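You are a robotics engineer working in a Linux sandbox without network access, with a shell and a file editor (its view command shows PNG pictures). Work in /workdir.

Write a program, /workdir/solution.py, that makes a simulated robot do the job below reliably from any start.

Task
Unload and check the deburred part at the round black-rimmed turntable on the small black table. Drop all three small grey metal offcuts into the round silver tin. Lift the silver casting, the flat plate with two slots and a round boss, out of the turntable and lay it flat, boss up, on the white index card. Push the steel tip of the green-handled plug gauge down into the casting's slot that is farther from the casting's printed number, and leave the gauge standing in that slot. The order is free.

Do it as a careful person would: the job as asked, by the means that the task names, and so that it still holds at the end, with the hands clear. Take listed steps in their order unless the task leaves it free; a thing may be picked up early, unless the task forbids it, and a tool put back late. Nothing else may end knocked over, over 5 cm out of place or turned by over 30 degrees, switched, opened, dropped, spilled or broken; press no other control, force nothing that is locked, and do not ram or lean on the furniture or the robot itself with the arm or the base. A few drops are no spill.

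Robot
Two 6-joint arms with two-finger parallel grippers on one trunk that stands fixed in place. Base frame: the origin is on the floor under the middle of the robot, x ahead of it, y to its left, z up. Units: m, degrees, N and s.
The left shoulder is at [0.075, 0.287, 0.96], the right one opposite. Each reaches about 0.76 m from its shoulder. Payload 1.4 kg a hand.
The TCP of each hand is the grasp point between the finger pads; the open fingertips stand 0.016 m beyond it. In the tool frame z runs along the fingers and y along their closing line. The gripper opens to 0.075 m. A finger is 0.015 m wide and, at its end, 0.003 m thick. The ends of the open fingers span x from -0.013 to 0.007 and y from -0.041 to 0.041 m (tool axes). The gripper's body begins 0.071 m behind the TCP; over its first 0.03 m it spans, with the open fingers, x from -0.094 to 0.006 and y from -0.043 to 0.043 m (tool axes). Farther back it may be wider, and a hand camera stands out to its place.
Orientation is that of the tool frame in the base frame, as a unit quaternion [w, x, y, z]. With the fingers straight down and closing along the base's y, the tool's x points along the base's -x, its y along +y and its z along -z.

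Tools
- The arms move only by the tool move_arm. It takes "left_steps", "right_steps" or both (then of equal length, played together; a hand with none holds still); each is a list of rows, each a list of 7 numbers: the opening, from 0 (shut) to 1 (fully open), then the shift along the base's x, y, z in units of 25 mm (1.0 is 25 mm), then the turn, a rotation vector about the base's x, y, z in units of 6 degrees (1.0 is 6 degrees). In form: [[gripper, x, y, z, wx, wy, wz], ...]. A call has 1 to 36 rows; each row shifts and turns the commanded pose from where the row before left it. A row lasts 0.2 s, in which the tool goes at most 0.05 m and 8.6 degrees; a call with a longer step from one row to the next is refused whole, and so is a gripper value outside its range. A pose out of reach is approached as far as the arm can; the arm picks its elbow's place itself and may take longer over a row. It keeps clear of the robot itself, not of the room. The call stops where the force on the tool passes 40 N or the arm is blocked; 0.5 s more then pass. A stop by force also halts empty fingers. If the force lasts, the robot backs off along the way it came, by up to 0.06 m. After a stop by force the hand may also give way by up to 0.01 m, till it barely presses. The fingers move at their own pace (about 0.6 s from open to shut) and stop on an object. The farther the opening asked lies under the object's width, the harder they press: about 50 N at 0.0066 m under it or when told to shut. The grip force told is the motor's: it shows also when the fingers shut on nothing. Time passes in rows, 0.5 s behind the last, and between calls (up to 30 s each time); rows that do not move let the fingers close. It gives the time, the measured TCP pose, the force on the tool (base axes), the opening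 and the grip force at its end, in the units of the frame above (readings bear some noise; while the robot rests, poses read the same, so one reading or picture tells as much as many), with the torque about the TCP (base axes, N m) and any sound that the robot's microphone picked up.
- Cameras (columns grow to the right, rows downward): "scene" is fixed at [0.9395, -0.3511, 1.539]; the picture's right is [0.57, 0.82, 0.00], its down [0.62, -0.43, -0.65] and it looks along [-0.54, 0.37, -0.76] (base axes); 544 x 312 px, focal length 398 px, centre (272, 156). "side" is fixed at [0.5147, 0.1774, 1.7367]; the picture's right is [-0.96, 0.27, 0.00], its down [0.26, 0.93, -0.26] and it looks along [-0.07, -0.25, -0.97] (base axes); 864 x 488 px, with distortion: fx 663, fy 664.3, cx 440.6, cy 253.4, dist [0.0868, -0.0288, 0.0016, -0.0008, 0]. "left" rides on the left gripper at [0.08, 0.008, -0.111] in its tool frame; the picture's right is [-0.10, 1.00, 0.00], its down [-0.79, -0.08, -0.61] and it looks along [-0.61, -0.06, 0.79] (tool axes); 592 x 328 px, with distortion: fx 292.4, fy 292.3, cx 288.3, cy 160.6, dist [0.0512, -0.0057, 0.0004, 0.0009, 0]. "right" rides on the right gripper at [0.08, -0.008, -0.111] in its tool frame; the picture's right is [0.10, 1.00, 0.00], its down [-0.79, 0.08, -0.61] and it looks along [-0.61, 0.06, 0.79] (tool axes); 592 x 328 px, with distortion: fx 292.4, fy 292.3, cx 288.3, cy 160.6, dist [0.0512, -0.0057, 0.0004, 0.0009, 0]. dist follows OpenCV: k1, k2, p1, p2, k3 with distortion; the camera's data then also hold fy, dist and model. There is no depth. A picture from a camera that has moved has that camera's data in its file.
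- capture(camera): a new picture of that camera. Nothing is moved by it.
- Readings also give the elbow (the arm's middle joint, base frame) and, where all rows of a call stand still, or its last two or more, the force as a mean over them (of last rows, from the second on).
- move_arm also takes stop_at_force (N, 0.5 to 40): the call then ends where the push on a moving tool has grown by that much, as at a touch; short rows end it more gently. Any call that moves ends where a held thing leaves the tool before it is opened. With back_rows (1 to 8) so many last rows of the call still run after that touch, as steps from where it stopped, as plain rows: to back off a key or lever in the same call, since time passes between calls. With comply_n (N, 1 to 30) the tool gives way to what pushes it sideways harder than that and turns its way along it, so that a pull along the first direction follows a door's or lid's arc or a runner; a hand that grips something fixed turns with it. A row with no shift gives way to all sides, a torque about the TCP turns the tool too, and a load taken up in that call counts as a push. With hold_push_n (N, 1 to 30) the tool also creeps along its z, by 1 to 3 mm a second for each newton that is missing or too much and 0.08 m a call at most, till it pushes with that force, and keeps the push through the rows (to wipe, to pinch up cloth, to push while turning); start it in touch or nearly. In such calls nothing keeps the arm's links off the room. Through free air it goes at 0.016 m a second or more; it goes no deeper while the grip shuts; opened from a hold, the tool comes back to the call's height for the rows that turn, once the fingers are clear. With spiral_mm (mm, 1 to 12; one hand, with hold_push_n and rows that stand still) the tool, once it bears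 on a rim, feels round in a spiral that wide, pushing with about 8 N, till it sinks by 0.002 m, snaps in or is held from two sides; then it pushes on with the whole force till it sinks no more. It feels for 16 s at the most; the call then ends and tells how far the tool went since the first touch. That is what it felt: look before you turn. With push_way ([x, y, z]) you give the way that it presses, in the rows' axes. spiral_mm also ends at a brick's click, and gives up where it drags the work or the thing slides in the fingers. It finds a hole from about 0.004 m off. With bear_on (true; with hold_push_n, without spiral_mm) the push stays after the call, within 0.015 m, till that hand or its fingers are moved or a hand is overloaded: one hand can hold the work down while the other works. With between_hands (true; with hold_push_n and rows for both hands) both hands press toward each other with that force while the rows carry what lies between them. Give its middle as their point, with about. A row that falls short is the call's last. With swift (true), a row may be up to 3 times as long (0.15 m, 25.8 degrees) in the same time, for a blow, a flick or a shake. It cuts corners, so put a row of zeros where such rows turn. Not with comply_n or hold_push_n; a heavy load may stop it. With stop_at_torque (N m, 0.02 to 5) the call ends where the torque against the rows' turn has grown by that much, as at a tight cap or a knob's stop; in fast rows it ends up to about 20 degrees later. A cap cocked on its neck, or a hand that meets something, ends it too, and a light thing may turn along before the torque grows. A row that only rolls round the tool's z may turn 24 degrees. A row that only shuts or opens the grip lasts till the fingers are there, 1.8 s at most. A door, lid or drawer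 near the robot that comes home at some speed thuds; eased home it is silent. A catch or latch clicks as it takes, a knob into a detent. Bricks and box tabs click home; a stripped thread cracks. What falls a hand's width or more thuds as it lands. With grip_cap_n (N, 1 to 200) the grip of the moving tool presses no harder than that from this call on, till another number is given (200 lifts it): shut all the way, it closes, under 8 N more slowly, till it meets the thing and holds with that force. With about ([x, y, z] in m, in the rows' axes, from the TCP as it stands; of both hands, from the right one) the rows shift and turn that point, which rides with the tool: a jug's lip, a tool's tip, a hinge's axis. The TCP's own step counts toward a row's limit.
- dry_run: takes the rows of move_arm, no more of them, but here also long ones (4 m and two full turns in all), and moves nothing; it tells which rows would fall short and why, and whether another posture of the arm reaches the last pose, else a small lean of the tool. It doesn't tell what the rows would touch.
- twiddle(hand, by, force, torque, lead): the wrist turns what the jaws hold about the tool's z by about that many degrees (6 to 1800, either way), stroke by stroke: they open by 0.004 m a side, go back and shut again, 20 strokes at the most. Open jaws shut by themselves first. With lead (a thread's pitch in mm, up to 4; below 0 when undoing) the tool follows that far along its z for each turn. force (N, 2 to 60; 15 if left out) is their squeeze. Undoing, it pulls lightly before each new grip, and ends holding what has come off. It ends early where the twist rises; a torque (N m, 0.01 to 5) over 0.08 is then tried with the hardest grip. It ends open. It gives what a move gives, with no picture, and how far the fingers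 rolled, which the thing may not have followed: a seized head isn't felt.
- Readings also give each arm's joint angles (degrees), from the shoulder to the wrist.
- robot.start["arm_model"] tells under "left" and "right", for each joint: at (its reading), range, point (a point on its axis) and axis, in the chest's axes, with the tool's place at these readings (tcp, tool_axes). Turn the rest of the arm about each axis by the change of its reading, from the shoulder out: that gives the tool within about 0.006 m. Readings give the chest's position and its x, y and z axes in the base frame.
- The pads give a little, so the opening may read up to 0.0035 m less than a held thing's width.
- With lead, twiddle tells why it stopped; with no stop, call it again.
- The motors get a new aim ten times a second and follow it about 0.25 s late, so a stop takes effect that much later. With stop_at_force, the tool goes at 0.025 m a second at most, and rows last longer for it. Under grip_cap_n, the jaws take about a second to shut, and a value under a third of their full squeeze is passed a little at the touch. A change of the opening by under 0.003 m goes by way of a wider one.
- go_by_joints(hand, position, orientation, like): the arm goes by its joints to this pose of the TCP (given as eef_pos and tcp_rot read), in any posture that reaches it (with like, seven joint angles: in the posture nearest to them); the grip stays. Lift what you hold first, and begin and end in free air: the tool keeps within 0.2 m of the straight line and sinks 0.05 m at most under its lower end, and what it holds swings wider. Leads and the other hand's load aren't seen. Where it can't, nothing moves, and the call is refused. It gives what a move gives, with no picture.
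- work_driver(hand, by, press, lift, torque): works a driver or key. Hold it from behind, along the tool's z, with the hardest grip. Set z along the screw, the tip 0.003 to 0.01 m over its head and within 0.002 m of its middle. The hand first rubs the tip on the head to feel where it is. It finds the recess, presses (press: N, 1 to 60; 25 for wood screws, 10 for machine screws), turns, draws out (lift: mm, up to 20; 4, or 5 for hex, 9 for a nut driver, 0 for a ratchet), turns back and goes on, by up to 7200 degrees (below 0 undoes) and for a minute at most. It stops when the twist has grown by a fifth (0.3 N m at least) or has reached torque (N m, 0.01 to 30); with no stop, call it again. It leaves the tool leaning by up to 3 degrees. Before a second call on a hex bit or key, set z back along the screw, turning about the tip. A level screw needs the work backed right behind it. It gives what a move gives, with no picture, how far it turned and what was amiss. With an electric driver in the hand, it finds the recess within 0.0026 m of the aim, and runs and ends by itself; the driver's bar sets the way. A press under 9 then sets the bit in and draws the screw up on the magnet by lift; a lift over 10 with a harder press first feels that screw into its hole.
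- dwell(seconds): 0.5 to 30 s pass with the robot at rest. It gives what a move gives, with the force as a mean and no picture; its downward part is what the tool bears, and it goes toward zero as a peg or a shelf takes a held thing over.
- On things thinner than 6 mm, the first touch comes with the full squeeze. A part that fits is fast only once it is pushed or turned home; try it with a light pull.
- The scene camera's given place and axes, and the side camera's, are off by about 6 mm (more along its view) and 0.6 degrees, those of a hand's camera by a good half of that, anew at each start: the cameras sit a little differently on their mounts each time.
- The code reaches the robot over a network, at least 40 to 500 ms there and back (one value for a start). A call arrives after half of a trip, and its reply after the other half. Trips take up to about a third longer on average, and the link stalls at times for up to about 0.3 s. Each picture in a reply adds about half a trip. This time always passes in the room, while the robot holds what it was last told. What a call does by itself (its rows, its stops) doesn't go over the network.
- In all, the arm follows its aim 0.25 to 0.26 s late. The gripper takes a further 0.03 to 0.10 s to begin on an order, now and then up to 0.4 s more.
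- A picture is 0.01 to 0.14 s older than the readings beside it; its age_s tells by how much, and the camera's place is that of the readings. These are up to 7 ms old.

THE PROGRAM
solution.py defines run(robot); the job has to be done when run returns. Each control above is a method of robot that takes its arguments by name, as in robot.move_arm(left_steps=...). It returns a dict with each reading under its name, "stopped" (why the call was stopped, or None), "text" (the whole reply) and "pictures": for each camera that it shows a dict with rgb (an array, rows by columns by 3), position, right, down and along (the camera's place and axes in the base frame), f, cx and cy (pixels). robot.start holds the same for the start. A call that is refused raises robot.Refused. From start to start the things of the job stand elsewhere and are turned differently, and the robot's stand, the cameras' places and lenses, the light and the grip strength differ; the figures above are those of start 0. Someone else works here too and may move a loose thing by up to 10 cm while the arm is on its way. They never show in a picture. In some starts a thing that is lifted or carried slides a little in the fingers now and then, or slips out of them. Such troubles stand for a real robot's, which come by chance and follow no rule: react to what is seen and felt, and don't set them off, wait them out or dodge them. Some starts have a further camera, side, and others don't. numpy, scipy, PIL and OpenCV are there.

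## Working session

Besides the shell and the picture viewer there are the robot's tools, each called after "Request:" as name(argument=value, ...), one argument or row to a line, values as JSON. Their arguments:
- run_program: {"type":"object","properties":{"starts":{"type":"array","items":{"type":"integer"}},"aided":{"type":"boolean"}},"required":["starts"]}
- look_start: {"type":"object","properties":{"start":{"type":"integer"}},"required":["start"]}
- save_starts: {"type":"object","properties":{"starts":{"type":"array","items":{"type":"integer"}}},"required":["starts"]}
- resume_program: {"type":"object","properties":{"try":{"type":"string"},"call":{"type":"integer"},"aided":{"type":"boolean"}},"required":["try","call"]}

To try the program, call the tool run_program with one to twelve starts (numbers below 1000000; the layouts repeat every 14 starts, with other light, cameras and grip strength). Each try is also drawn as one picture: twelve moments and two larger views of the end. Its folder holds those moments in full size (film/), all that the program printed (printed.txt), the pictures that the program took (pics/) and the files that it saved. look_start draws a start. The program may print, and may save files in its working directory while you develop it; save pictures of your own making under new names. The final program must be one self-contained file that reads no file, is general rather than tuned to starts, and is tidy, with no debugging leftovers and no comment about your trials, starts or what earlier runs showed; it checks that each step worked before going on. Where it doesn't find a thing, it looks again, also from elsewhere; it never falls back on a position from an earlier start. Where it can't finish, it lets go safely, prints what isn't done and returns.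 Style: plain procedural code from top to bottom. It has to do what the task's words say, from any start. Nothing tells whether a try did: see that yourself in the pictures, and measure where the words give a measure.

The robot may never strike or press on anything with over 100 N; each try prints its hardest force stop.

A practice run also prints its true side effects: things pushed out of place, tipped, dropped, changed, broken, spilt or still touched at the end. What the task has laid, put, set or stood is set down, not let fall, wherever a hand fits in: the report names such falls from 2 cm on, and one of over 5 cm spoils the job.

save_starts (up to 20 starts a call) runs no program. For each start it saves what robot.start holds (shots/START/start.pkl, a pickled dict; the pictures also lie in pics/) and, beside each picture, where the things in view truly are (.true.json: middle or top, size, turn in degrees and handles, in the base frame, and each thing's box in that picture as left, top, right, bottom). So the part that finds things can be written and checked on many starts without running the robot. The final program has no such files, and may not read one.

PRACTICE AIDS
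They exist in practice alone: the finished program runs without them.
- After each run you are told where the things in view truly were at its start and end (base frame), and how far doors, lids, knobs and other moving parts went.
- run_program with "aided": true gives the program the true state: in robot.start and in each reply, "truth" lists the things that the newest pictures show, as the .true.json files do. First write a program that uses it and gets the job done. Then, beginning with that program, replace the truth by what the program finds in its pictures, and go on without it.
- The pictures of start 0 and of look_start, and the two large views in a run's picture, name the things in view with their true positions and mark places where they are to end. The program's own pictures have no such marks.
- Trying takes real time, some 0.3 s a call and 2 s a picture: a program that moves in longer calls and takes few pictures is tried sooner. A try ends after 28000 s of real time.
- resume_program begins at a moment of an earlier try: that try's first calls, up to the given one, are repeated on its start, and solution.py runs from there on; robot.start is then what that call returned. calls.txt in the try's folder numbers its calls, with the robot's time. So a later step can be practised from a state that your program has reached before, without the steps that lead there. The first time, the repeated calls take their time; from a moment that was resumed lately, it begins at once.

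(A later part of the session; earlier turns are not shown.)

```bash
cd /workdir && cat src/4_*.py src/debug.py
```

```text
# ---------------------------------------------------------------- finding things

ON_TABLE = pose(UP * TABLE_HEIGHT)
SLIDING = spread(4, 6, 0.2, 0.1)
GAUGE_LYING = raised(ON_TABLE, 0.007) @ turned("y", -90) @ pose(-UP * 0.057)
LEAST_SUPPORT = dict(casting=0.4, tin=0.35, card=0.5, gauge=0.3, offcut=0.3)

# How things rest, with the yaws to try: as they usually do, and as they may after a fall.
RESTS = dict(casting=[(raised(ON_TABLE, height), range(0, 360, 4)) for height in (0.057, 0.001)],
             card=[(ON_TABLE, range(0, 180, 3))],
             tin=[(ON_TABLE, [0])],
             offcut=[(raised(ON_TABLE, 0.004), range(0, 360, 12))])
ODD_RESTS = dict(casting=[(raised(ON_TABLE, half * np.sin(np.radians(slope))) @ turned(axis, sign * slope),
                           range(0, 360, 5))
                          for (axis, half), slope, sign in product((("x", 0.05), ("y", 0.084)), (10, 23), (1, -1))],
                 offcut=[(raised(ON_TABLE, 0.007) @ turned("x", turn), range(0, 180, 12)) for turn in (90, -90)])


def middle(thing):
    return apply(thing["T"], UP * 0.0425) if thing["kind"] == "gauge" else thing["T"][:3, 3]


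def freedom(thing):
    """How a thing's pose may differ from a guess."""
    return spread(4, 4, 3, 4) if middle(thing)[2] > TABLE_HEIGHT + 0.008 else SLIDING


def gauge_pose(centre, axis):
    """The gauge with the middle of its handle at a point, and its x as nearly upward as can be."""
    across = unit(np.cross(axis, UP + [1e-3, 0, 0]))
    return pose(centre - 0.057 * axis, np.c_[np.cross(across, axis), across, axis])


def gauge_guesses(views, region, things, heights):
    """Poses of the gauge, tip either way, along the greenest patches at some heights over the table."""
    points = np.vstack([plane_grid(*region, TABLE_HEIGHT + height, 0.0025).reshape(-1, 3) for height in heights])
    green = np.array([sample(view["tone"], project(view, points.reshape(len(heights), -1, 3)))[..., 3].ravel()
                      * in_sight(view, points) for view in views])
    some = green.max(0) > 0.3
    if not some.any():
        return []
    points, guesses = points[some], []
    visible = np.array([visible_cells(view, points[None], things)[0] for view in views])
    green = (green[:, some] * visible).sum(0) / (visible.sum(0) + 0.5)
    for _ in range(2):
        near = np.linalg.norm(points - points[green.argmax()], axis=1) < 0.06
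        handle = points[near & (green > max(green.max() * (0.5 if len(heights) == 1 else 0.75), 0.2))]
        if len(handle) > 25:
            axis = np.linalg.svd(handle - handle.mean(0), full_matrices=False)[2][0]
            guesses += [gauge_pose(handle.mean(0), axis * way) for way in (1, -1)]
        green[near] = 0
    return guesses


def search(cell, kind, views, things, odd=False):
    """Things of a kind that the views show on the table in usual or in odd poses, best first."""
    table = one(cell, "table")
    corners = apply(table["T"], at_height(TABLE_TOP / 1000, 0))
    region, small = (corners.min(0), corners.max(0)), kind == "offcut"
    if kind == "gauge":
        guesses = gauge_guesses(views, region, things, np.arange(0.007, 0.09, 0.004) if odd else [0.007])
    else:
        cell_size, count = (0.0015, 10) if small else (0.003, 1 if odd else 3)
        guesses = [T for rest, yaws in (ODD_RESTS if odd else RESTS).get(kind, [])
                   for T in scan(views, kind, rest, region, yaws, things, cell_size, 0.015, count)]
    found = []
    for T in guesses:
        thing = new_thing(kind, T)
        overlap = (depth_outside(apply(T, SURFACES[kind]), things) < -0.002).mean()
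        if inside_table(table, middle(thing)) > 0 and overlap < (0.3 if odd and not small else 0.05):
            thing["support"] = refine(views, thing, things, freedom(thing), search=not small)[0]
            found.append(thing)
    return sorted((thing for thing in found if thing["support"] > LEAST_SUPPORT[kind]), key=lambda t: -t["support"])


def find_table(views):
    """The table, with the views corrected by it; None if they don't show it."""
    found = []
    for view in views:
        for T in scan([view], "table", ON_TABLE, ((0.1, -0.7), (1.1, 0.6)), range(-44, 45, 2), [], 0.004, 0.04, 3):
            table = new_thing("table", T)
            found.append((refine([view], table, [], spread(6, 1.5, 6, 0.6))[0], table))
    value, table = max(found, key=lambda f: f[0], default=(0, None))
    if value < 0.4:
        return None
    table["T"] = flat_pose(*table["T"][:2, 3], TABLE_HEIGHT, heading(table["T"][:3, 0]))
    free = [(view, view["T"], spread(6, 0.6)) for view in views] + [(table, table["T"], spread(20, 3, 0.1, 0.01))]
    for view in views:
        register(view, [table], spread(8, 0.8))
    fit(views, [table], free, (2, 1.5, 1.2, 1))
    return table


def find_again(cell, kind, views, odd=False):
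    """Search the table for a thing of a kind and enter it; what isn't found is no longer sure."""
    thing = one(cell, kind)
    rest = [other for other in others(cell, thing) if other["sure"] or other["kind"] != "offcut"]
    found = search(cell, kind, views, rest)
    if odd and not (found and found[0]["support"] > 1.5 * LEAST_SUPPORT[kind]):
        found = sorted(found + search(cell, kind, views, rest, odd), key=lambda other: -other["support"])
    if thing:
        thing.update(found[0] if found else dict(sure=False))
    else:
        cell["things"] += found[:1]


def is_in_tin(cell, thing):
    return any(distance(thing["T"], tin["T"]) < 0.045 for tin in all_of(cell, "tin"))


def find_offcuts(cell, views, odd):
    """Enter the offcuts that lie on the table; if none does, count those in the tin."""
    cell["things"], found = others(cell, *[thing for thing in all_of(cell, "offcut") if not is_held(cell, thing)]), []
    wanted = cell["offcuts left"] - len(all_of(cell, "offcut"))
    for oddly in (False, True)[:(1 + odd) * (wanted > 0)]:
        found += search(cell, "offcut", views, cell["things"], oddly)
    found.sort(key=lambda thing: -thing["support"])
    found = [thing for k, thing in enumerate(found) if all(distance(thing["T"], b["T"]) > 0.012 for b in found[:k])]
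    cell["things"] += [thing for thing in found if not is_in_tin(cell, thing)][:wanted]
    if not all_of(cell, "offcut"):
        cell["offcuts left"] = np.clip(3 - len(found), 0, cell["offcuts left"])


def is_covered(cell, thing):
    """Whether a thing is the card, with the casting lying on it."""
    casting = one(cell, "casting")
    return thing["kind"] == "card" and is_known(cell, "casting") and distance(thing["T"], casting["T"]) < 0.04


def confirm(cell, thing, views, deviations):
    """Correct a thing's pose where the views show it. It is no longer sure if they should show it but don't."""
    if is_covered(cell, thing):
        return thing["sure"]
    trial = dict(thing)
    value, count = refine(views, trial, others(cell, thing), deviations)
    if value > LEAST_SUPPORT[thing["kind"]] and count > 12:
        thing.update(T=trial["T"], sure=True)
    elif count > (20 if thing["kind"] == "offcut" else 30):
        thing["sure"] = False
    return thing["sure"]


def all_in_place(cell, views):
    """Check the loose things against new views, and find those again that someone has moved."""
    in_place = True
    for thing in others(cell, one(cell, "table")):
        if not thing["sure"] or support(views, [thing], others(cell, thing))[0] > LEAST_SUPPORT[thing["kind"]]:
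            continue
        before = thing["T"]
        if not confirm(cell, thing, views, freedom(thing)):
            if thing["kind"] == "offcut":
                found = search(cell, "offcut", views, others(cell, thing))
                found = [other for other in found if distance(other["T"], before) < 0.13 and not is_in_tin(cell, other)]
                thing.update(found[0] if found else {})
            else:
                find_again(cell, thing["kind"], views)
        in_place &= thing["sure"] and distance(thing["T"], before) < 0.005
    return in_place


# ---------------------------------------------------------------- looking

RAILS = 262    # the picture row from which on a hand's camera sees its own gripper
SURVEY_SPOTS = [[("right", -0.12, -0.28), ("right", -0.11, -0.14), ("left", -0.12, 0.03)],
                [("right", -0.05, -0.30), ("right", -0.14, -0.20), ("right", 0.02, -0.12),
                 ("left", -0.15, -0.04), ("left", 0.02, 0.05)]]


def camera_mount(arm, picture):
    """Where a hand's camera truly sits in the tool frame, by the outline of the open fingers."""
    view = make_view(picture)
    view["T"] = np.linalg.inv(arm["read"]) @ view["T"]
    view["pivot"], view["valid"][RAILS:] = view["T"][:3, 3], False
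    given = view["T"]
    value, _ = register(view, [dict(model=finger_outline(), T=np.eye(4))], spread(3, 0.35))
    return view["T"] if value > 0.4 else given


def capture(cell, camera):
    return make_view(cell["robot"].capture(camera=camera)["pictures"][camera])


def mask_arms(view, arms):
    for arm in arms:
        for part in arm_body(arm):
            mask_out(view, part)
    return view


def fixed_views(cell):
    return [mask_arms(dict(capture(cell, name), T=T), cell["arms"].values()) for name, T in cell["cameras"].items()]


def hand_view(cell, arm):
    """A picture from a hand's camera; the things in it correct where the hand is taken to be."""
    view, T = capture(cell, arm["side"]), true_pose(arm)
    view.update(T=T @ arm["mount"], pivot=T[:3, 3])
    view["valid"][RAILS:] = False
    mask_out(view, dict(T=T, model=dict(solids=hand_at(T, arm["width"])["model"]["solids"][:4])))
    mask_arms(view, [other_arm(cell, arm)])
    landmarks = [thing for thing in cell["things"] if thing["sure"]]
    expected, rest = view["T"], others(cell, *landmarks)
    for deviations in (spread(2.5, 0.6), spread(7, 2))[len(arm["samples"]) < 2:]:
        view["T"] = expected
        value, count = register(view, landmarks, deviations, rest)
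        if value > 0.4 and count > 15:
            information = fit([view], landmarks, [(view, expected, deviations)], (1.2,), rest)
            covariance = np.linalg.inv(information / 4 + np.diag(spread(30, 8) ** -2.0))
            error = step_between(arm["read"], view["T"] @ np.linalg.inv(arm["mount"]))
            learn_error(arm, error, covariance + np.diag(spread(0.4, 0.1) ** 2))
            break
    view["T"] = true_pose(arm) @ arm["mount"]
    if arm["held"]:
        arm["held"]["T"] = true_pose(arm) @ arm["grip"]
    return view


def all_views(cell):
    """Views from the hands that are out over the table, then from the fixed cameras."""
    return [*(hand_view(cell, arm) for arm in cell["arms"].values() if not is_parked(cell, arm)), *fixed_views(cell)]


def is_parked(cell, arm):
    return distance(true_pose(arm), parking_pose(cell, arm)) < 0.04


def park(cell, arm):
    """Take an empty hand back beside the trunk, out of the other's way."""
    if not arm["held"] and not is_parked(cell, arm) and not travel(cell, arm, parking_pose(cell, arm), within=0.02):
        withdraw(cell, arm, 0.05)
        travel(cell, arm, parking_pose(cell, arm), within=0.02)


def plan_watch(cell, arm, targets, away, things, turn=0, along=None):
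    """A hand pose whose camera sees some points from about that far away, if wished along a heading."""
    centre, options = targets.mean(0), []
    outward = heading(centre - arm["base"])
    for swing, lean, farther, aside in product(range(-75, 76, 15), range(0, 50, 8), (0, 0.04, 0.1), (0, -0.4, 0.4)):
        T = hand_pose(outward + swing, lean)
        sight = (T @ arm["mount"])[:3, :3] @ unit(np.array([aside, -0.27, 1]))
        T = pose(centre - (away + farther) * sight - apply(T, arm["mount"][:3, 3])) @ T
        askew = abs(swing - turn) / 60 if along is None else 4 * abs(sight @ turned("z", along)[:3, 1])
        options.append((askew + lean / 40 + farther / 0.05 + 2 * abs(aside), T))

    def penalty(T):
        if not reaches(arm, T):
            return np.inf
        narrow = tightness(clearance(arm, T, FULL_OPENING, things + [air_over_table(cell)]), 0.015, 0.03)
        return narrow if narrow == np.inf else narrow + 6 * hidden(targets, (T @ arm["mount"])[:3, 3], things).mean()

    return best_option(options, penalty)[1]


def watch(cell, arm, targets, away, avoid=(), **wishes):
    """Point a free hand's camera at some points, clear of further things to avoid."""
    plan = plan_watch(cell, arm, targets, away, obstacles(cell, arm) + list(avoid), **wishes)
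    if plan and travel(cell, arm, *plan, within=0.02):
        set_opening(cell, arm, FULL_OPENING)
        return True
    return False


def survey(cell):
    """Look the table over with the free hands and the fixed cameras, each time from other places."""
    views, number = [], cell["surveys"]
    cell["surveys"] += 1
    for side, x, y in SURVEY_SPOTS[number % 2]:
        arm, spot = cell["arms"][side], apply(one(cell, "table")["T"], [(x, y, 0.01)])
        if not arm["held"]:
            park(cell, other_arm(cell, arm))
            if watch(cell, arm, spot, 0.24, turn=(0, 30, -30)[number % 3]):
                views.append(hand_view(cell, arm))
    views += fixed_views(cell)
    for kind in ("casting", "tin", "card", "gauge"):
        thing = one(cell, kind)
        if not thing or not (is_held(cell, thing) or confirm(cell, thing, views, freedom(thing))):
            find_again(cell, kind, views, odd=number > 0)
    find_offcuts(cell, views, odd=number > 0)


def is_known(cell, *kinds):
    return all(one(cell, kind) and one(cell, kind)["sure"] for kind in kinds)


def look_for(cell, *kinds):
    """Survey the table, twice if need be, until the places of some kinds of things are sure."""
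    for _ in range(2):
        if not is_known(cell, *kinds):
            survey(cell)
    return is_known(cell, *kinds)



# ================= debug hooks
import pickle, time, traceback, sys, copy
np.set_printoptions(precision=1, suppress=True, linewidth=220, legacy='1.25')
DBG = dict(calls=0, clock=0, pics=0, truth=None, depth=0, log=[], t0=time.time(), cell=None, moves=[])
NAMES={'finished casting':'casting','index card':'card','offcut tin':'tin','sprue offcut':'offcut','plug gauge':'gauge'}
DBGF=open('dbg.txt','w')
def P(*a): print('[%d]'%DBG['calls'], ' '*DBG['depth'], *a, file=DBGF, flush=True)
def mm(s): return '%s %s'%(np.array(s[:3])*1e3, np.degrees(s[3:]))
class Proxy:
    def __init__(s, r):
        s.r=r; s.start=r.start; s.Refused=r.Refused
        if OPT.get('noside') and 'pictures' in s.start: s.start['pictures'].pop('side',None)
    def __getattr__(s, n):
        def f(**k):
            r=getattr(s.r,n)(**k); DBG['calls']+=1; DBG['clock']=r.get('clock',DBG['clock'])
            if r.get('truth'): DBG['truth']=r['truth']
            if n!='capture':
                extra=[l for l in r['text'].split('\n') if not l.startswith(('left_','right_','clock','chest')) and 'joints allow' not in l and not l.strip().startswith('stops so far') and l.strip()]
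                if r['stopped'] or extra: P('!!',' | '.join(extra)[:300])
                DBG['moves'].append((DBG['calls'],k,{a:b for a,b in r.items() if a not in('text','truth','pictures')}))
            return r
        return f
def strip(cell):
    def th(t): return t and {k:v for k,v in t.items() if k!='model'}
    c={k:v for k,v in cell.items() if k not in('robot','things','arms','room')}
    c['things']=[th(t) for t in cell['things']]; c['room']=cell['room']
    c['arms']={s:dict(a,held=next((i for i,t in enumerate(cell['things']) if t is a['held']),None)) for s,a in cell['arms'].items()}
    return copy.deepcopy(c)
def unstrip(c,robot):
    c=copy.deepcopy(c); c['robot']=robot
    for t in c['things']: t['model']=MODELS[t['kind']]
    for a in c['arms'].values(): a['held']=None if a['held'] is None else c['things'][a['held']]
    return c
def centre_of(t): return apply(t['T'],UP*.023) if t['kind']=='casting' else apply(t['T'],UP*.025) if t['kind']=='tin' else middle(t)
def vs_truth(t):
    if not DBG['truth'] or 'offset' not in DBG: return ''
    c=[(np.array(x['centre'])+DBG['offset'],x) for x in DBG['truth'] if NAMES.get(x['name'])==t['kind']]
    if not c: return 'unseen'
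    p,x=min(c,key=lambda c:np.linalg.norm(c[0]-centre_of(t)))
    return 'err%s yaw %.0f/%s tilt %.1f/%s'%((centre_of(t)-p)*1e3,heading(t['T'][:3,0]),x['yaw'],tilt(t['T']),x['tilt'])
def show(cell):
    for t in cell['things']: P('  .',t['kind'],(centre_of(t)*1e3).round(),'sure' if t['sure'] else 'UNSURE','%.2f'%t.get('support',0),vs_truth(t))
def trace(name, after=None, before=None):
    f=globals()[name]
    def g(*a,**k):
        if before: before(*a,**k)
        DBG['depth']+=1
        try: r=f(*a,**k)
        finally: DBG['depth']-=1
        if after: after(r,*a,**k)
        else: P(name,'->',r if isinstance(r,(bool,np.bool_,type(None),float,int)) else type(r).__name__)
        return r
    globals()[name]=g
def t_view(v,cell,arm):
    e=hand_error(arm,arm['read']); DBG['pics']+=1
    sup=' '.join('%s %.2f/%d'%(t['kind'][:3],*s) for t in cell['things'] for s in [support([v],[t],others(cell,t))] if s[1]>3)
    P('view',arm['side'],'e',mm(e),'d',mm(e-DBG['e0']),'' if len(arm['samples'])>DBG['n0'] else 'NOT REGISTERED',sup)
    DBG['log'].append(dict(call=DBG['calls'],cam=arm['side'],T=v['T'],K=v['K'],valid=np.packbits(v['valid']),cell=strip(cell),truth=DBG['truth']))
def b_view(cell,arm): DBG['e0']=hand_error(arm,arm['read']); DBG['n0']=len(arm['samples'])
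def t_fixed(vs,cell):
    for k,(n,v) in enumerate(zip(cell['cameras'],vs)):
        DBG['log'].append(dict(call=DBG['calls']-len(vs)+1+k,cam=n,T=v['T'],K=v['K'],valid=np.packbits(v['valid']),cell=strip(cell),truth=DBG['truth']))
def t_move(name):
    def t(r,cell,arm,goal,*a,**k):
        if OPT.get('verbose') or not r: P(name,arm['side'],r,'n',DBG['calls']-DBG['c0'+name],'to',(goal[:3,3]*1e3).round(),'miss',mm(step_between(goal,true_pose(arm))),'F',arm['force'],'w %.1f'%(arm['width']*1e3))
    trace(name,t,lambda *a,**k:DBG.__setitem__('c0'+name,DBG['calls']))
def t_setup(r,cell):
    DBG['cell']=cell; robot=cell['robot']
    c=[x for x in robot.start.get('truth') or [] if x['name']=='finished casting']; DBG['truth']=robot.start.get('truth')
    if c: DBG['offset']=one(cell,'table')['T'][:3,3]-[c[0]['centre'][0]+.0015,c[0]['centre'][1]+.0005,.74]; P('offset',DBG['offset']*1e3)
    for a in cell['arms'].values(): P('mount',a['mount'][:3,3]*1e3)
def checkpoint(name):
    def b(cell,*a,**k):
        P('>>',name); DBG['log'].append(dict(call=DBG['calls'],mark=name,cell=strip(cell),offset=DBG.get('offset')))
    return b
trace('hand_view',t_view,b_view); trace('fixed_views',t_fixed); trace('look_for_table',t_setup)
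t_move('travel'); t_move('move_straight')
trace('survey',lambda r,cell,*a,**k:(P('survey'),show(cell)),checkpoint('survey'))
trace('confirm',lambda r,cell,t,v,*a: (not r or OPT.get('verbose')) and P('confirm' if r else 'MISSING',t['kind'],'%.2f/%d'%support(v,[t],others(cell,t)),vs_truth(t)))
trace('all_in_place',lambda r,cell,v: r or (P('MOVED'),show(cell)))
trace('find_again',lambda r,cell,kind,*a,**k: (cell['surveys'] or not is_known(cell,kind)) and P('find_again',kind,is_known(cell,kind),one(cell,kind) and vs_truth(one(cell,kind))))
trace('read_number',lambda r,cell: P('number side',cell['number side']))
trace('ink',lambda r,cell,v,side: r is None or P('ink',side,'%.3f'%r))
trace('measure_gauge',lambda r,cell,arm: P('tip',r,tip_in_slot(cell)*1e3,'tilt %.1f'%tilt(one(cell,'gauge')['T']),'casting',vs_truth(one(cell,'casting'))))
trace('take',lambda r,cell,arm,t,*a,**k: P('take',t['kind'],r,'w %.1f'%(arm['width']*1e3),vs_truth(t),'F',arm['force']))
def pose_txt(T): return '%s az %.0f lean %.0f side %.0f'%((T[:3,3]*1e3).round(),heading(T[:3,1])-90,np.degrees(np.arcsin(-T[2,0])),np.degrees(np.arcsin(T[2,1])))
def t_plan(name):
    def t(r,*a,**k):
        DBG['planning']-=1
        def txt(x): return [txt(y) for y in x] if isinstance(x,(list,tuple)) else x['side'] if isinstance(x,dict) else pose_txt(x) if getattr(x,'shape',0)==(4,4) else round(float(x),3) if isinstance(x,float) else str(x)
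        if not DBG['planning'] and (name not in('plan_insertion',) or DBG['depth']>2): P(name,'%.1fs'%(time.time()-DBG['tp']),txt(r))
    def b(*a,**k):
        if not DBG['planning']: DBG['tp']=time.time()
        DBG['planning']+=1
    DBG['planning']=0; trace(name,t,b)
for n in list(globals()):
    if n.startswith('plan_'): t_plan(n)
trace('measure_load',lambda r,cell,arm,views,*a,**k: P('measure_load',r,'sup',['%.2f/%d'%support([v],[arm['held']],others(cell,arm['held'])) for v in views],vs_truth(arm['held']),'grip',mm(step_between(DBG['g0'],arm['grip'])),'w %.1f'%(arm['width']*1e3)),lambda cell,arm,*a,**k:DBG.__setitem__('g0',arm['grip']))
for n in ('approach','lower','leave','bring_gauge','line_up_gauge','find_slot','push_gauge_home'): trace(n)
trace('put_back',lambda *a:0,lambda cell,arm: arm['held'] and P('PUT BACK'))
trace('drop_in_tin',lambda r,cell,arm:P('left',cell['offcuts left']))
for n in ('clear_offcuts','place_casting','stand_gauge','set_down_casting','insert_gauge','turn_gauge'):
    if n in globals(): trace(n,lambda *a:0,checkpoint(n))
STEPS=[(globals()[a.__name__],b,c) for a,b,c in STEPS]
_run=run
def run(robot):
    robot=Proxy(robot)
    try:
        if 'experiment' in globals(): experiment(robot)
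        else: _run(robot)
    except Exception: traceback.print_exc(file=sys.stdout); traceback.print_exc(file=DBGF)
    finally:
        if DBG['cell']: DBG['log'].append(dict(call=DBG['calls'],mark='end',cell=strip(DBG['cell']),offset=DBG.get('offset')))
        pickle.dump(dict(log=DBG['log'],moves=DBG['moves']),open('log.pkl','wb')); P('clock %.0fs real %.0fs cpu %.0fs'%(DBG['clock'],time.time()-DBG['t0'],time.process_time()))
```

```bash
cd /workdir && sed -n 1,380p src/5_*.py
```

```text
# ---------------------------------------------------------------- picking up and setting down

HOVER = 0.06


def just_above_table(T, opening, gap):
    """A hand pose shifted up or down till its fingertips are that far from the table."""
    tips = [(x, y * (opening / 2 + 0.003), 0.016) for x in (-0.007, 0.007) for y in (-1, 1)]
    return raised(T, TABLE_HEIGHT + gap - apply(T, tips)[:, 2].min())


def low_obstacles(cell, arm, without=None):
    """Obstacles for planning work right on the table's top, with the other arm parked."""
    table, *things = obstacles(cell, arm, without, parked=True)
    top, *fixtures = table["model"]["solids"]
    return [dict(table, model=dict(solids=[top]), T=raised(table["T"], -0.007)),
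            dict(table, model=dict(solids=fixtures)), *things]


def grasp_penalty(cell, arm, T, opening, things, height):
    """Bars a hand pose that can't be reached, and counts narrow gaps and earlier failures against it."""
    if not reaches(arm, T, backed_off(T, height)):
        return np.inf
    narrow = 0
    for rise in (0, 0.02, 0.04):
        narrow = max(narrow, tightness(clearance(arm, backed_off(T, rise), opening, things), 0.002, 0.008))
        if narrow == np.inf:
            break
    return narrow + (max(12 - range_left(arm, T), 0) / 8) ** 2 + 2 * (nearness(T, cell["failed grasps"]) ** 10).sum()


def go(cell, arm, goal, low=False, within=0.006):
    """Travel to a pose, at last after parking the other hand; fails also if a load is lost on the way."""
    held = arm["held"]
    for attempt in range(4):
        if attempt == 2:
            park(cell, other_arm(cell, arm))
        arrived = travel(cell, arm, goal, low, within)
        if arrived or arm["held"] is not held:
            break
    return arrived and arm["held"] is held


def approach(cell, arm, thing, grasp, opening, height):
    """Bring the open fingers round a thing, looking on the way; fails if anything is not as expected."""
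    relative = np.linalg.inv(thing["T"]) @ grasp
    if not go(cell, arm, backed_off(grasp, height)):
        return False
    set_opening(cell, arm, opening)
    views = [hand_view(cell, arm), *fixed_views(cell)]
    if not all_in_place(cell, views) or not confirm(cell, thing, views[:1], freedom(thing) / 2):
        return False
    if (move_straight(cell, arm, backed_off(thing["T"] @ relative, 0.02), 0.012, within=0.004)
            and confirm(cell, thing, [hand_view(cell, arm)], freedom(thing) / 2)
            and move_straight(cell, arm, thing["T"] @ relative, within=0.0015)):
        return True
    withdraw(cell, arm, 0.04)
    return False


def take(cell, arm, thing, grasp, opening, height):
    """Grip a thing; tells whether the fingers hold something of its width."""
    if approach(cell, arm, thing, grasp, opening, height):
        set_opening(cell, arm, 0)
        thing["sure"] = False
        least, most = GRIP_WIDTHS[thing["kind"]]
        if least < arm["width"] < most:
            arm.update(held=thing, grip=np.linalg.inv(true_pose(arm)) @ thing["T"], taken_at=true_pose(arm))
            return True
        set_opening(cell, arm, opening)
        withdraw(cell, arm, height)
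    cell["failed grasps"] = np.r_[cell["failed grasps"], [grasp]]
    return False


def measure_load(cell, arm, views):
    """Find how the held thing sits in the hand, where it may have slid or pivoted; tells whether it was seen."""
    thing, rest, results = arm["held"], others(cell, arm["held"]), []
    least, hand = LEAST_SUPPORT[thing["kind"]], true_pose(arm)
    for pivot, deviations in [(0, spread(2.5, 3)), *product((0, -20, 20, -40, 40), [spread(7, 9)])]:
        trial = dict(thing, T=hand @ turned("y", pivot) @ arm["grip"])
        value = refine(views, trial, rest, deviations)[0]
        worst = min([value] + [v for v, count in (support([view], [trial], rest) for view in views) if count > 9])
        results.append((value + worst - 0.15 * bool(results), value, trial["T"]))
        if value > 1.5 * least and worst > 0.25:
            break
    _, value, T = max(results, key=lambda result: result[0])
    if value > least:
        thing["T"], arm["grip"] = T, np.linalg.inv(hand) @ T
    return value > least


def lift(cell, arm, height):
    """Raise what has just been gripped and see how it sits; tells whether it is still held."""
    goal = raised(true_pose(arm), height)
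    for _ in range(3):
        if not arm["held"] or move_straight(cell, arm, goal, 0.005, within=0.008):
            break
    if arm["held"]:
        measure_load(cell, arm, [hand_view(cell, arm), *fixed_views(cell)])
    return arm["held"] is not None


def lower(cell, arm, goal):
    """Bring the held thing down to where a hand pose would put it; tells whether it has got there."""
    place = goal @ arm["grip"]
    move_straight(cell, arm, raised(goal, 0.015), 0.01, within=0.003)
    if arm["held"] and measure_load(cell, arm, all_views(cell)) and reaches(arm, place @ np.linalg.inv(arm["grip"])):
        goal = place @ np.linalg.inv(arm["grip"])
    for height, pace, within in ((0.005, 0.005, 0.002), (-0.002, 0.003, None)):
        if arm["held"]:
            move_straight(cell, arm, raised(goal, height), pace, within)
    return arm["held"] is not None and true_pose(arm)[2, 3] < goal[2, 3] + 0.008


def let_go(cell, arm, play):
    """Hand a load's weight over to what it rests on, and open the fingers by some play."""
    if arm["load"]:
        bear(cell, arm, 0)
    arm.update(held=None, load=0)
    set_opening(cell, arm, arm["width"] + play)


def leave(cell, arm):
    """Let go of the held thing where it rests, draw back and see how it has come to lie."""
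    thing = arm["held"]
    let_go(cell, arm, 0.021)
    withdraw(cell, arm, 0.04)
    confirm(cell, thing, all_views(cell), spread(3, 4, 2, 3))


def put_back(cell, arm):
    """Set a thing that is still held down where it was taken, or else on whatever is under it."""
    if arm["held"] and go(cell, arm, raised(arm["taken_at"], 0.03), low=True):
        lower(cell, arm, arm["taken_at"])
    elif arm["held"]:
        things, poses = obstacles(cell, arm), [raised(true_pose(arm), -drop) for drop in np.arange(0, 0.2, 0.002)]
        touching = (T for T in poses if clearance(arm, T, arm["width"], things, arm["held"]) < 0.001)
        lower(cell, arm, next(touching, poses[0]))
    if arm["held"]:
        leave(cell, arm)


def post_watcher(cell, arm, targets, away, avoid, **wishes):
    """Set the other hand to watch some points where an arm is going to work, or else park it."""
    park(cell, arm)
    if not watch(cell, other_arm(cell, arm), targets, away, avoid, **wishes):
        park(cell, other_arm(cell, arm))


# ---------------------------------------------------------------- offcuts

def plan_offcut_grasp(cell, offcut):
    """The arm, hand pose and opening with which to take an offcut, best across its width."""
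    yaw, centre, options = heading(offcut["T"][:3, 0]), offcut["T"][:3, 3], []
    things = {side: low_obstacles(cell, arm, offcut) for side, arm in cell["arms"].items()}
    for flip, skew, lean, side, (quarter, opening, extra) in product(
            (0, 180), (0, -12, 12, -24, 24), range(-32, 49, 8), (0, -6, 6, -12, 12, -20, 20),
            ((0, 0.034, 0), (0, 0.026, 0.8), (0, 0.021, 3), (90, 0.033, 5))):
        T = turned("z", yaw + flip + quarter + skew) @ turned("x", side) @ hand_pose(0, lean)
        T = just_above_table(pose(centre - 0.012 * T[:3, 2]) @ T, opening, 0.0015)
        cost = (skew / 15) ** 2 + (lean / 25) ** 2 + (side / 10) ** 2 + extra
        options += [(cost + np.linalg.norm(centre - arm["base"]) / 0.1, arm, T, opening)
                    for arm in cell["arms"].values()]

    def penalty(arm, T, opening):
        return grasp_penalty(cell, arm, T, opening, things[arm["side"]], HOVER)

    return best_option(options, penalty)[1]


def plan_drop(cell, arm):
    """The hand pose in which to let go of an offcut: as deep in the tin as is safe, beside those already there."""
    tin, things, options = one(cell, "tin"), obstacles(cell, arm), []
    outward = heading(tin["T"][:3, 3] - arm["base"])
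    spots = at_height(np.r_[[(0, 0)], circle(0, 0, 0.009, 4), circle(0, 0, 0.017, 8)], 0)
    for swing, lean, spot, height in product((0, -25, 25, -50, 50), range(0, 49, 8), spots, (0.02, 0.03, 0.045, 0.06)):
        T = hand_pose(outward + swing, lean)
        crowding = sum(max(1 - np.linalg.norm(spot - used) / 0.024, 0) for used in cell["drop spots"])
        cost = abs(swing) / 100 + abs(lean - 16) / 50 + height / 0.012 + 2 * crowding
        T = pose(tin["T"][:3, 3] + spot + UP * height - apply(T, arm["grip"][:3, 3])) @ T
        options.append((cost, T, 0.07 - height, spot))

    def penalty(T, rise, _):
        if not reaches(arm, T, raised(T, rise)):
            return np.inf
        return tightness(clearance(arm, T, arm["width"] + 0.012, things), 0.004, 0.012)

    return best_option(options, penalty)[1]


def drop_in_tin(cell, arm):
    """Carry the held offcut over the tin, make sure of the tin, and let go inside it."""
    for _ in range(4):
        plan = arm["held"] and look_for(cell, "tin") and plan_drop(cell, arm)
        if not plan:
            return
        (goal, rise, spot), tin = plan, one(cell, "tin")
        offset = pose(-tin["T"][:3, 3]) @ goal
        if not go(cell, arm, raised(goal, rise)):
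            continue
        view = hand_view(cell, arm)
        if not confirm(cell, tin, [view], spread(3, 0.01, 0.2)):
            find_again(cell, "tin", [view, *fixed_views(cell)])
            continue
        goal = pose(tin["T"][:3, 3]) @ offset
        if move_straight(cell, arm, goal, within=0.004) and arm["held"]:
            cell["things"] = others(cell, arm["held"])
            let_go(cell, arm, 0.012)
            cell["drop spots"].append(spot)
            cell["offcuts left"] -= 1
        move_straight(cell, arm, raised(goal, rise), 0.012)


def offcuts_are_cleared(cell):
    return cell["offcuts left"] == 0


def clear_offcuts(cell):
    surveys = cell["surveys"]
    for _ in range(12):
        if offcuts_are_cleared(cell) or cell["surveys"] > surveys + 4 or not look_for(cell, "tin"):
            return
        for offcut in sorted(all_of(cell, "offcut"), key=lambda thing: -thing["T"][1, 3]):
            plan = offcut["sure"] and plan_offcut_grasp(cell, offcut)
            if plan:
                arm, grasp, opening = plan
                park(cell, other_arm(cell, arm))
                if take(cell, arm, offcut, grasp, opening, HOVER):
                    withdraw(cell, arm, HOVER)
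                    drop_in_tin(cell, arm)
                    put_back(cell, arm)
                break
        else:
            survey(cell)


# ---------------------------------------------------------------- casting

CASTING_WEIGHT = 6.3
CASTING_OPENING = 0.06
CARRY_HEIGHT = 0.075


def off_centre(card, points):
    """A cost for how far points lie from the card's middle."""
    return np.linalg.norm(apply(np.linalg.inv(card["T"]), points)[..., :2] / [0.014, 0.010], axis=-1) ** 1.5


def casting_places(cell):
    """Costs and poses in which the casting lies on or near the card, clear of its neighbours."""
    card, size = one(cell, "card"), 0.002
    things = low_obstacles(cell, cell["arms"]["left"], one(cell, "casting"))[1:]
    grid = plane_grid(middle(card) - 0.21, middle(card) + 0.21, TABLE_HEIGHT, size)
    gaps = np.min([depth_outside(grid.reshape(-1, 3) + UP * z, things, 0.02) for z in (0.004, 0.02, 0.048)], 0)
    gaps = gaps.reshape(grid.shape[:2]).astype(np.float32)
    costs = np.where(inside_table(one(cell, "table"), grid) > 0.03, off_centre(card, grid), np.inf)
    plate, places = SURFACES["casting"][SURFACES["casting"][:, 2] < 0.001], []
    for yaw in range(-180, 180, 5):
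        footprint = np.zeros((101, 101), np.uint8)
        outline = (apply(turned("z", yaw), plate)[:, [1, 0]] / size).round().astype(np.int32) + 50
        cv2.fillConvexPoly(footprint, cv2.convexHull(outline), 1)
        total = costs + tightness(cv2.erode(gaps, footprint, borderValue=0), 0.002, 0.007)
        while total.min() < np.inf:
            i, j = np.unravel_index(total.argmin(), total.shape)
            places.append((total[i, j], flat_pose(*grid[i, j] + UP * 0.002, yaw)))
            near = 2 + int(total[i, j] / 2)
            total[max(i - near, 0):i + near + 1, max(j - near, 0):j + near + 1] = np.inf
    return places


def plan_casting_place(arm, grip, places, things):
    """The cost and the hand pose of the best place for the casting, held as given.

    The casting may come down on one long edge, since it then pivots between the pads and lies flat.
    """
    costs, poses = (np.array(column) for column in zip(*places))
    options = []
    for pivot in (0, -8, 8, -16, 16, -28, 28):
        hands = poses @ np.linalg.inv(grip) @ turned("y", pivot)
        totals = costs + (pivot / 6) ** 2 + (joints_for(arm, hands)[:, 5] / 90) ** 2
        options += [(totals[k], hands[k]) for k in np.flatnonzero(range_left(arm, hands) > -3)]

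    def penalty(T):
        if not reaches(arm, T, raised(T, CARRY_HEIGHT)):
            return np.inf
        return tightness(clearance(arm, T, CASTING_OPENING, things), 0.004, 0.012)

    return best_option(sorted(options, key=lambda option: option[0])[:300], penalty)


def plan_casting_grasp(cell, places):
    """The arm and the grasp round the boss that can both lift the casting and lay it down.

    The fingers close along the casting's length, so that its weight can't swing it between the pads.
    """
    casting, options = one(cell, "casting"), []
    things = {side: low_obstacles(cell, arm, casting) for side, arm in cell["arms"].items()}
    for arm, side, skew, lean in product(cell["arms"].values(), (-90, 90), (0, -6, 6, -12, 12), range(10, 71, 5)):
        T = casting["T"] @ pose(BOSS + UP * 0.005) @ hand_pose(side + skew, lean)
        options.append(((skew / 3) ** 2 + ((lean - 45) / 25) ** 2, arm, T))
    least = min(cost for cost, _ in places)

    def penalty(arm, T):
        if not reaches(arm, raised(T, 0.035)):
            return np.inf
        narrow = grasp_penalty(cell, arm, T, CASTING_OPENING, things[arm["side"]], 0.04)
        if narrow < np.inf:
            narrow += plan_casting_place(arm, np.linalg.inv(T) @ casting["T"], places, things[arm["side"]])[0] - least
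        return narrow

    return best_option(options, penalty)[1]


def watch_card(cell, arm, grasp, places):
    """Set the other hand to watch the card, clear also of the higher poses that are commanded under load."""
    casting = one(cell, "casting")
    grip = np.linalg.inv(grasp) @ casting["T"]
    T, = plan_casting_place(arm, grip, places, low_obstacles(cell, arm, casting))[1]
    hands = T, raised(T, CARRY_HEIGHT), raised(grasp, 0.035)
    avoid = [part for hand in (*hands, raised(T, CARRY_HEIGHT + 0.07)) for part in arm_body(arm, hand)]
    corners = apply(T @ grip, at_height(rectangle(0, 0, 0.14, 0.08), PLATE + 0.002))
    post_watcher(cell, arm, corners, 0.3, avoid + [dict(casting, T=hand @ grip) for hand in hands])


def set_down_casting(cell, arm, places):
    """Carry the held casting over its place, make sure of the card and its neighbours, and lay it down."""
    for _ in range(5):
        plan = places and plan_casting_place(arm, arm["grip"], places, low_obstacles(cell, arm))[1]
        if not plan or not go(cell, arm, raised(*plan, CARRY_HEIGHT), low=True, within=0.008):
            return
        views = all_views(cell)
        measure_load(cell, arm, views)
        if all_in_place(cell, views):
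            goal = plan_casting_place(arm, arm["grip"], places, low_obstacles(cell, arm))[1]
            if not goal or path_length(*goal, *plan) > 0.06:
                continue
            if lower(cell, arm, *goal):
                leave(cell, arm)
            if not arm["held"]:
                return
            move_straight(cell, arm, raised(*goal, CARRY_HEIGHT), within=0.008)
            survey(cell)
        if not arm["held"] or not look_for(cell, "card", "tin"):
            return
        places = casting_places(cell)


def casting_is_placed(cell):
    if not is_known(cell, "casting", "card"):
        return False
    x, y, z = np.abs(apply(np.linalg.inv(one(cell, "card")["T"]), middle(one(cell, "casting"))))
    return tilt(one(cell, "casting")["T"]) < 2.5 and x < 0.05 and y < 0.036 and z < 0.006


def place_casting(cell):
    """Lay the casting on the card; if it has to land far from the middle, take it anew and do better."""
    for _ in range(6):
        if not look_for(cell, "casting", "card"):
            return
        casting = one(cell, "casting")
        present = off_centre(one(cell, "card"), middle(casting)) if casting_is_placed(cell) else np.inf
        places = casting_places(cell) if present > 3.5 else []
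        better = [place for place in places if place[0] < present - 2]
        plan = better and plan_casting_grasp(cell, better)
        if not plan and present < np.inf:
            return
        if not plan:
            survey(cell)
            continue
        arm, grasp = plan
        watch_card(cell, arm, grasp, better)
        if take(cell, arm, casting, grasp, CASTING_OPENING, 0.04):
            arm.update(load=CASTING_WEIGHT, load_point=apply(arm["grip"], (0.006, 0, 0.01)))
            if lift(cell, arm, 0.035):
                set_down_casting(cell, arm, places)
                put_back(cell, arm)


# ---------------------------------------------------------------- the casting's number
```

```bash
cd /workdir && sed -n 381,720p src/5_*.py
```

```text
def ink(cell, view, side):
    """How much print a view shows beside the slots on one side of the casting; None if it can't tell."""
    patch = plane_grid((-0.004, 0.032), (0.026, 0.046), PLATE, 0.0005) * [1, side, 1]
    patch = apply(one(cell, "casting")["T"], patch)
    pixels = project(view, patch)
    area = cv2.contourArea(pixels[[0, 0, -1, -1], [0, -1, -1, 0]].astype(np.float32))
    if area < 140 or not visible_cells(view, patch, cell["things"]).all():
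        return None
    grey = sample(view["tone"], pixels)[..., :3].mean(2)
    return cv2.morphologyEx(grey, cv2.MORPH_BLACKHAT, np.ones((11, 11))).mean() / grey.mean()


def read_number(cell):
    """Note on which side of the casting its number is printed, looking closer until that is clear."""
    corners = apply(one(cell, "casting")["T"], at_height(rectangle(0.011, 0, 0.03, 0.092), PLATE + 0.002))
    for arm, turn in [(None, 0), *product(cell["arms"].values(), (-40, 40))]:
        if arm:
            park(cell, other_arm(cell, arm))
            watch(cell, arm, corners, 0.2, turn=turn)
        pairs = [(ink(cell, view, 1), ink(cell, view, -1)) for view in all_views(cell)]
        left, right = np.sum([(0.004, 0.004), *(pair for pair in pairs if None not in pair)], 0)
        if max(left, right) > 3 * min(left, right):
            cell["number side"] = np.sign(left - right)
            return


# ---------------------------------------------------------------- gauge

GAUGE_OPENING = 0.036


def gauge_grip(facing, lean, from_tip, gap=0.0007):
    """Where the lying gauge is in the tool frame when it is taken across its handle."""
    T = hand_pose(facing, lean)
    T = just_above_table(pose(apply(GAUGE_LYING, UP * from_tip) - 0.011 * T[:3, 2]) @ T, GAUGE_OPENING, gap)
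    return np.linalg.inv(T) @ GAUGE_LYING


def slot_bottom(cell):
    """The middle of the slot that is farther from the number, on the card."""
    return one(cell, "casting")["T"] @ pose(SLOT * [1, -cell["number side"], 0])


def plan_insertion(cell, arm, grip, things):
    """The cost and the hand pose that best stands the gauge, held as given, in its slot."""
    def penalty(T):
        if not reaches(arm, T, raised(T, 0.04), backed_off(T, 0.04)):
            return np.inf
        return tightness(clearance(arm, T, GAUGE_OPENING, things), 0.005, 0.015)

    poses = [pose(slot_bottom(cell)[:3, 3]) @ turned("z", yaw) @ np.linalg.inv(grip) for yaw in range(0, 360, 6)]
    return best_option([(((joints_for(arm, T)[4:] / [25, 60]) ** 2).sum(), T) for T in poses], penalty)


def standing_grips(cell, things):
    """The grips from which the gauge can be stood in its slot, each with its cost and its arm."""
    options = []
    for arm in cell["arms"].values():
        for facing, lean in [(180, lean) for lean in range(-45, -14, 5)] + [(0, 45), (0, 55)]:
            grip = gauge_grip(facing, lean, 0.071)
            cost = plan_insertion(cell, arm, grip, things[arm["side"]])[0] + ((abs(lean) - 35) / 15) ** 2
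            if cost < np.inf:
                options.append((cost, arm, grip))
    return options


def gauge_penalty(cell, arm, lying, grip, things):
    return grasp_penalty(cell, arm, lying @ np.linalg.inv(grip), GAUGE_OPENING, things[arm["side"]], 0.04)


def plan_gauge_grasp(cell, lying, grips, things):
    """The cost, the arm and the best of some grips for the gauge as it lies."""
    return best_option(grips, lambda arm, grip: gauge_penalty(cell, arm, lying, grip, things))


def turning_grips(cell, things):
    """The grips in which the gauge can be taken as it lies now, each with its cost and its arm."""
    options = []
    for arm, facing, lean, from_tip, gap in product(cell["arms"].values(), (0, 180), range(-24, 49, 12),
                                                    (0.042, 0.055, 0.07), (0.0007, 0.004)):
        grip = gauge_grip(facing, lean, from_tip, gap)
        cost = gauge_penalty(cell, arm, one(cell, "gauge")["T"], grip, things)
        if cost < np.inf:
            options.append((cost + (lean / 25) ** 2 + abs(from_tip - 0.05) / 0.03 + 4 * (gap > 0.001), arm, grip))
    return options


def plan_gauge_turn(cell, grips, things):
    """An arm, a grip and a new place for the gauge, from which it can be taken in a standing grip."""
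    centre, table, turning = middle(one(cell, "gauge")), one(cell, "table"), turning_grips(cell, things)
    if not grips or not turning:
        return None
    options, least = [], min(cost for cost, _, _ in grips)
    spots = plane_grid(centre - 0.3, centre + 0.3, 0, 0.015).reshape(-1, 3)
    for yaw in range(0, 360, 15):
        lying = turned("z", yaw) @ GAUGE_LYING
        margins = inside_table(table, spots[:, None] + apply(lying, [UP * 0, UP * 0.085])).min(1)
        costs = np.linalg.norm((spots - centre)[:, :2], axis=1) / 0.05 + np.maximum(0.012 - margins, 0) / 0.008
        options += [(costs[k], pose(spots[k]) @ lying) for k in np.flatnonzero(margins > 0.004)]
    grips = [(cost - least, arm, grip) for cost, arm, grip in grips if cost < least + 1.2]

    def penalty(lying):
        if not any(range_left(arm, lying @ np.linalg.inv(grip)) > 2 for _, arm, grip in grips):
            return np.inf
        total = tightness(depth_outside(apply(lying, SURFACES["gauge"]), things["left"][1:]).min(), 0.005, 0.015)
        for choice in (grips, turning):
            if total < np.inf:
                total += plan_gauge_grasp(cell, lying, choice, things)[0]
        return total

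    plan = best_option(options, penalty)[1]
    return plan and (*plan_gauge_grasp(cell, *plan, turning, things)[1], *plan)


def turn_gauge(cell, arm, grip, lying):
    """Lay the gauge down in a new place, keeping it low over the table; tells whether that worked."""
    gauge = one(cell, "gauge")
    park(cell, other_arm(cell, arm))
    if take(cell, arm, gauge, gauge["T"] @ np.linalg.inv(grip), GAUGE_OPENING, 0.04) and lift(cell, arm, 0.02):
        goal = lying @ np.linalg.inv(arm["grip"])
        goal = goal if reaches(arm, goal) else lying @ np.linalg.inv(grip)
        if go(cell, arm, raised(goal, 0.02), low=True) and lower(cell, arm, goal):
            leave(cell, arm)
            return True
        put_back(cell, arm)
    return False


def watch_slot(cell, arm, grip, grasp):
    """Set the other hand to look along the slot, clear of the arm that will bring the gauge."""
    plan = plan_insertion(cell, arm, grip, low_obstacles(cell, arm, one(cell, "gauge")))[1] or []
    hands = [hand for T in plan for hand in (T, raised(T, 0.04), backed_off(T, 0.04))] + [backed_off(grasp, 0.02)]
    targets = apply(slot_bottom(cell), [(x, 0, z) for x in (-0.02, 0, 0.02) for z in (0.017, 0.035, 0.055)])
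    post_watcher(cell, arm, targets, 0.2, [part for hand in hands for part in arm_body(arm, hand)],
                 along=heading(slot_bottom(cell)[:3, 0]))


def measure_gauge(cell, arm):
    """Find the held gauge against the casting itself; fails if either is not where it should be."""
    if not arm["held"]:
        return False
    casting, views = one(cell, "casting"), all_views(cell)
    if not confirm(cell, casting, views, SLIDING):
        return False
    for view in views:
        fit([view], [casting], [(view, view["T"], spread(1, 0.2))], (1.5, 1), others(cell, casting))
    return measure_load(cell, arm, views)


def tip_in_slot(cell):
    """The end of the gauge's tip, measured from the bottom of its slot."""
    return apply(np.linalg.inv(slot_bottom(cell)), one(cell, "gauge")["T"][:3, 3])


def hand_for_tip(cell, arm, tip):
    """The hand pose that holds the gauge upright with its tip at a place measured from the slot's bottom."""
    gauge = one(cell, "gauge")["T"]
    axis = np.cross(gauge[:3, 2], UP)
    step = np.r_[apply(slot_bottom(cell), tip) - gauge[:3, 3], unit(axis) * np.radians(tilt(gauge))]
    return nudge(true_pose(arm), step, gauge[:3, 3])


def tip_weights(cell, arm):
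    """What counts in a miss of the hand: mainly how far it takes the tip across the slot."""
    to_tip = np.eye(6)
    to_tip[:3, 3:] = np.cross(np.eye(3), arm["held"]["T"][:3, 3] - true_pose(arm)[:3, 3]).T
    return block_diag(np.diag([0.2, 1, 0.4]) @ slot_bottom(cell)[:3, :3].T, 0.02 * np.eye(3)) @ to_tip


def is_seated(cell, most_tilt, most_off):
    along, across, height = np.abs(tip_in_slot(cell))
    return tilt(one(cell, "gauge")["T"]) < most_tilt and along < 0.025 and max(across, height) < most_off


def bring_gauge(cell, arm):
    """Hold the gauge upright over its slot, with the other hand watching."""
    plan = plan_insertion(cell, arm, arm["grip"], low_obstacles(cell, arm))[1]
    if not plan or not go(cell, arm, raised(*plan, PLATE + 0.02), low=True):
        return False
    if is_parked(cell, other_arm(cell, arm)):
        watch_slot(cell, arm, arm["grip"], true_pose(arm))
    return measure_gauge(cell, arm)


def line_up_gauge(cell, arm, across):
    """Bring the tip just over the slot, so far across its middle, correcting by what is seen."""
    for height in (0.008, 0.003, 0.003, 0.003):
        goal = hand_for_tip(cell, arm, (0, across, PLATE + height))
        move_straight(cell, arm, goal, 0.004, 0.0007, tip_weights(cell, arm))
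        if not measure_gauge(cell, arm):
            return False
        if height < 0.005 and abs(tip_in_slot(cell)[1] - across) < 0.001 and tilt(arm["held"]["T"]) < 2.5:
            break
    return True


def find_slot(cell, arm):
    """Try the tip in the slot, lined up anew each time and farther to either side, till it sinks in."""
    for across in (0, 0, 0.001, -0.001, 0.002, -0.002):
        if not line_up_gauge(cell, arm, across):
            return False
        move_straight(cell, arm, hand_for_tip(cell, arm, (0, across, PLATE - 0.007)), 0.001)
        if not measure_gauge(cell, arm):
            return False
        if tip_in_slot(cell)[2] < PLATE - 0.003:
            return True
    return False


def push_gauge_home(cell, arm):
    """Push the tip down the slot and ease off; tells whether the gauge then stands upright on the bottom."""
    for depth in (0.004, -0.003, -0.001, -0.006, -0.001, -0.001):
        move_straight(cell, arm, hand_for_tip(cell, arm, tip_in_slot(cell) * [1, 1, 0] + UP * depth), 0.002)
        if not measure_gauge(cell, arm) or tip_in_slot(cell)[2] > PLATE - 0.003:
            return False
        if depth == -0.001 and is_seated(cell, 3, 0.003):
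            return True
    return False


def insert_gauge(cell, arm, grip):
    """Take the gauge in a standing grip and leave it in its slot, or else where it was."""
    gauge = one(cell, "gauge")
    grasp = gauge["T"] @ np.linalg.inv(grip)
    watch_slot(cell, arm, grip, grasp)
    if not take(cell, arm, gauge, grasp, GAUGE_OPENING, 0.04) or not lift(cell, arm, 0.03):
        return
    for _ in range(3):
        if bring_gauge(cell, arm) and find_slot(cell, arm) and push_gauge_home(cell, arm):
            leave(cell, arm)
        if arm["held"]:
            move_straight(cell, arm, raised(true_pose(arm), max(PLATE + 0.02 - tip_in_slot(cell)[2], 0)), 0.004)
        if not (arm["held"] and look_for(cell, "casting") and casting_is_placed(cell)):
            break
        watch_slot(cell, arm, arm["grip"], true_pose(arm))
    put_back(cell, arm)


def gauge_is_standing(cell):
    return is_known(cell, "casting", "gauge") and is_seated(cell, 10, 0.006)


def stand_gauge(cell):
    """Stand the gauge in the casting on the card, after turning it on the table if no good grip reaches it."""
    if casting_is_placed(cell):
        read_number(cell)
    patience = 5
    for _ in range(8):
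        if not casting_is_placed(cell) or not look_for(cell, "gauge") or gauge_is_standing(cell):
            return
        gauge = one(cell, "gauge")
        things = {side: low_obstacles(cell, arm, gauge) for side, arm in cell["arms"].items()}
        grips = standing_grips(cell, things)
        cost, plan = plan_gauge_grasp(cell, gauge["T"], grips, things)
        turn = cost > patience and plan_gauge_turn(cell, grips, things)
        if turn:
            patience += 4 * turn_gauge(cell, *turn)
        elif plan:
            insert_gauge(cell, *plan)
        else:
            survey(cell)


# ---------------------------------------------------------------- the job

STEPS = [(clear_offcuts, offcuts_are_cleared, "not all three offcuts are in the tin"),
         (place_casting, casting_is_placed, "the casting does not lie flat on the card"),
         (stand_gauge, gauge_is_standing, "the gauge does not stand in the slot farther from the number")]


def room(table):
    """Further things to keep clear of: the trunk's beam, the bench to the left, the pins round the turntable."""
    return [dict(kind="room", model=model([], [prism(*block)]), T=T) for block, T in (
        ((rectangle(30, 0, 280, 900), 0, 870), np.eye(4)),
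        ((rectangle(0, 550, 2000, 500), -700, 700), table["T"]),
        ((circle(0, 0, 97), 0, 58), table["T"]))]


def set_up(robot):
    """The state of the work: both arms, the fixed cameras and the things found."""
    start = robot.start
    cell = {"robot": robot, "arms": {}, "cameras": {}, "things": [], "room": [], "surveys": 0, "number side": 1,
            "offcuts left": 3, "drop spots": [], "failed grasps": np.zeros((0, 4, 4))}
    for side, y in (("left", 0.3), ("right", -0.3)):
        cell["arms"][side] = dict(
            side=side, base=np.array(start["chest position"]) + [0.06, y, 0], opening=FULL_OPENING,
            held=None, grip=None, load=0, load_point=np.zeros(3), friction=FRICTION, way=np.zeros(6),
            samples=[], errors=ERROR_USUAL, seen_at=np.zeros((0, 4, 4)), local_errors=np.zeros((0, 6)))
    take_readings(cell, start)
    for side, arm in cell["arms"].items():
        arm.update(command=arm["read"], mount=camera_mount(arm, start["pictures"][side]))
    return cell


def look_for_table(cell):
    """Find the table and what is on it with the fixed cameras, helped by the hands' if need be."""
    pictures, arms, helpers = cell["robot"].start["pictures"], cell["arms"].values(), []
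    views = {name: make_view(pictures[name]) for name in ("scene", "side") if name in pictures}
    for _ in range(3):
        table = find_table([mask_arms(view, arms) for view in views.values()] + helpers)
        if table:
            cell.update(things=[table], room=room(table), cameras={name: view["T"] for name, view in views.items()})
            for kind in ("casting", "tin", "card", "gauge"):
                find_again(cell, kind, list(views.values()))
            for thing in all_of(cell, "casting"):
                thing["sure"] = False
            return True
        for arm in arms:
            move_straight(cell, arm, pose((0.04, 0, 0.01)) @ true_pose(arm) @ turned("y", -6), 0.02)
        helpers = [dict(capture(cell, arm["side"]), T=true_pose(arm) @ arm["mount"]) for arm in arms]
        views = {name: capture(cell, name) for name in views}
    return False


def run(robot):
    cell = set_up(robot)
    if not look_for_table(cell):
        print("Nothing is done: the table with the turntable was not found.")
        return
    for _ in range(3):
        survey(cell)
        for step, is_done, _ in STEPS:
            if not is_done(cell):
                step(cell)
        for arm in cell["arms"].values():
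            park(cell, arm)
        all_in_place(cell, fixed_views(cell))
        left_open = [complaint for _, is_done, complaint in STEPS if not is_done(cell)]
        if not left_open:
            print("Done: the offcuts are in the tin, the casting is on the card, the gauge stands in its slot.")
            return
    print("Not done: " + "; ".join(left_open) + ".")
```

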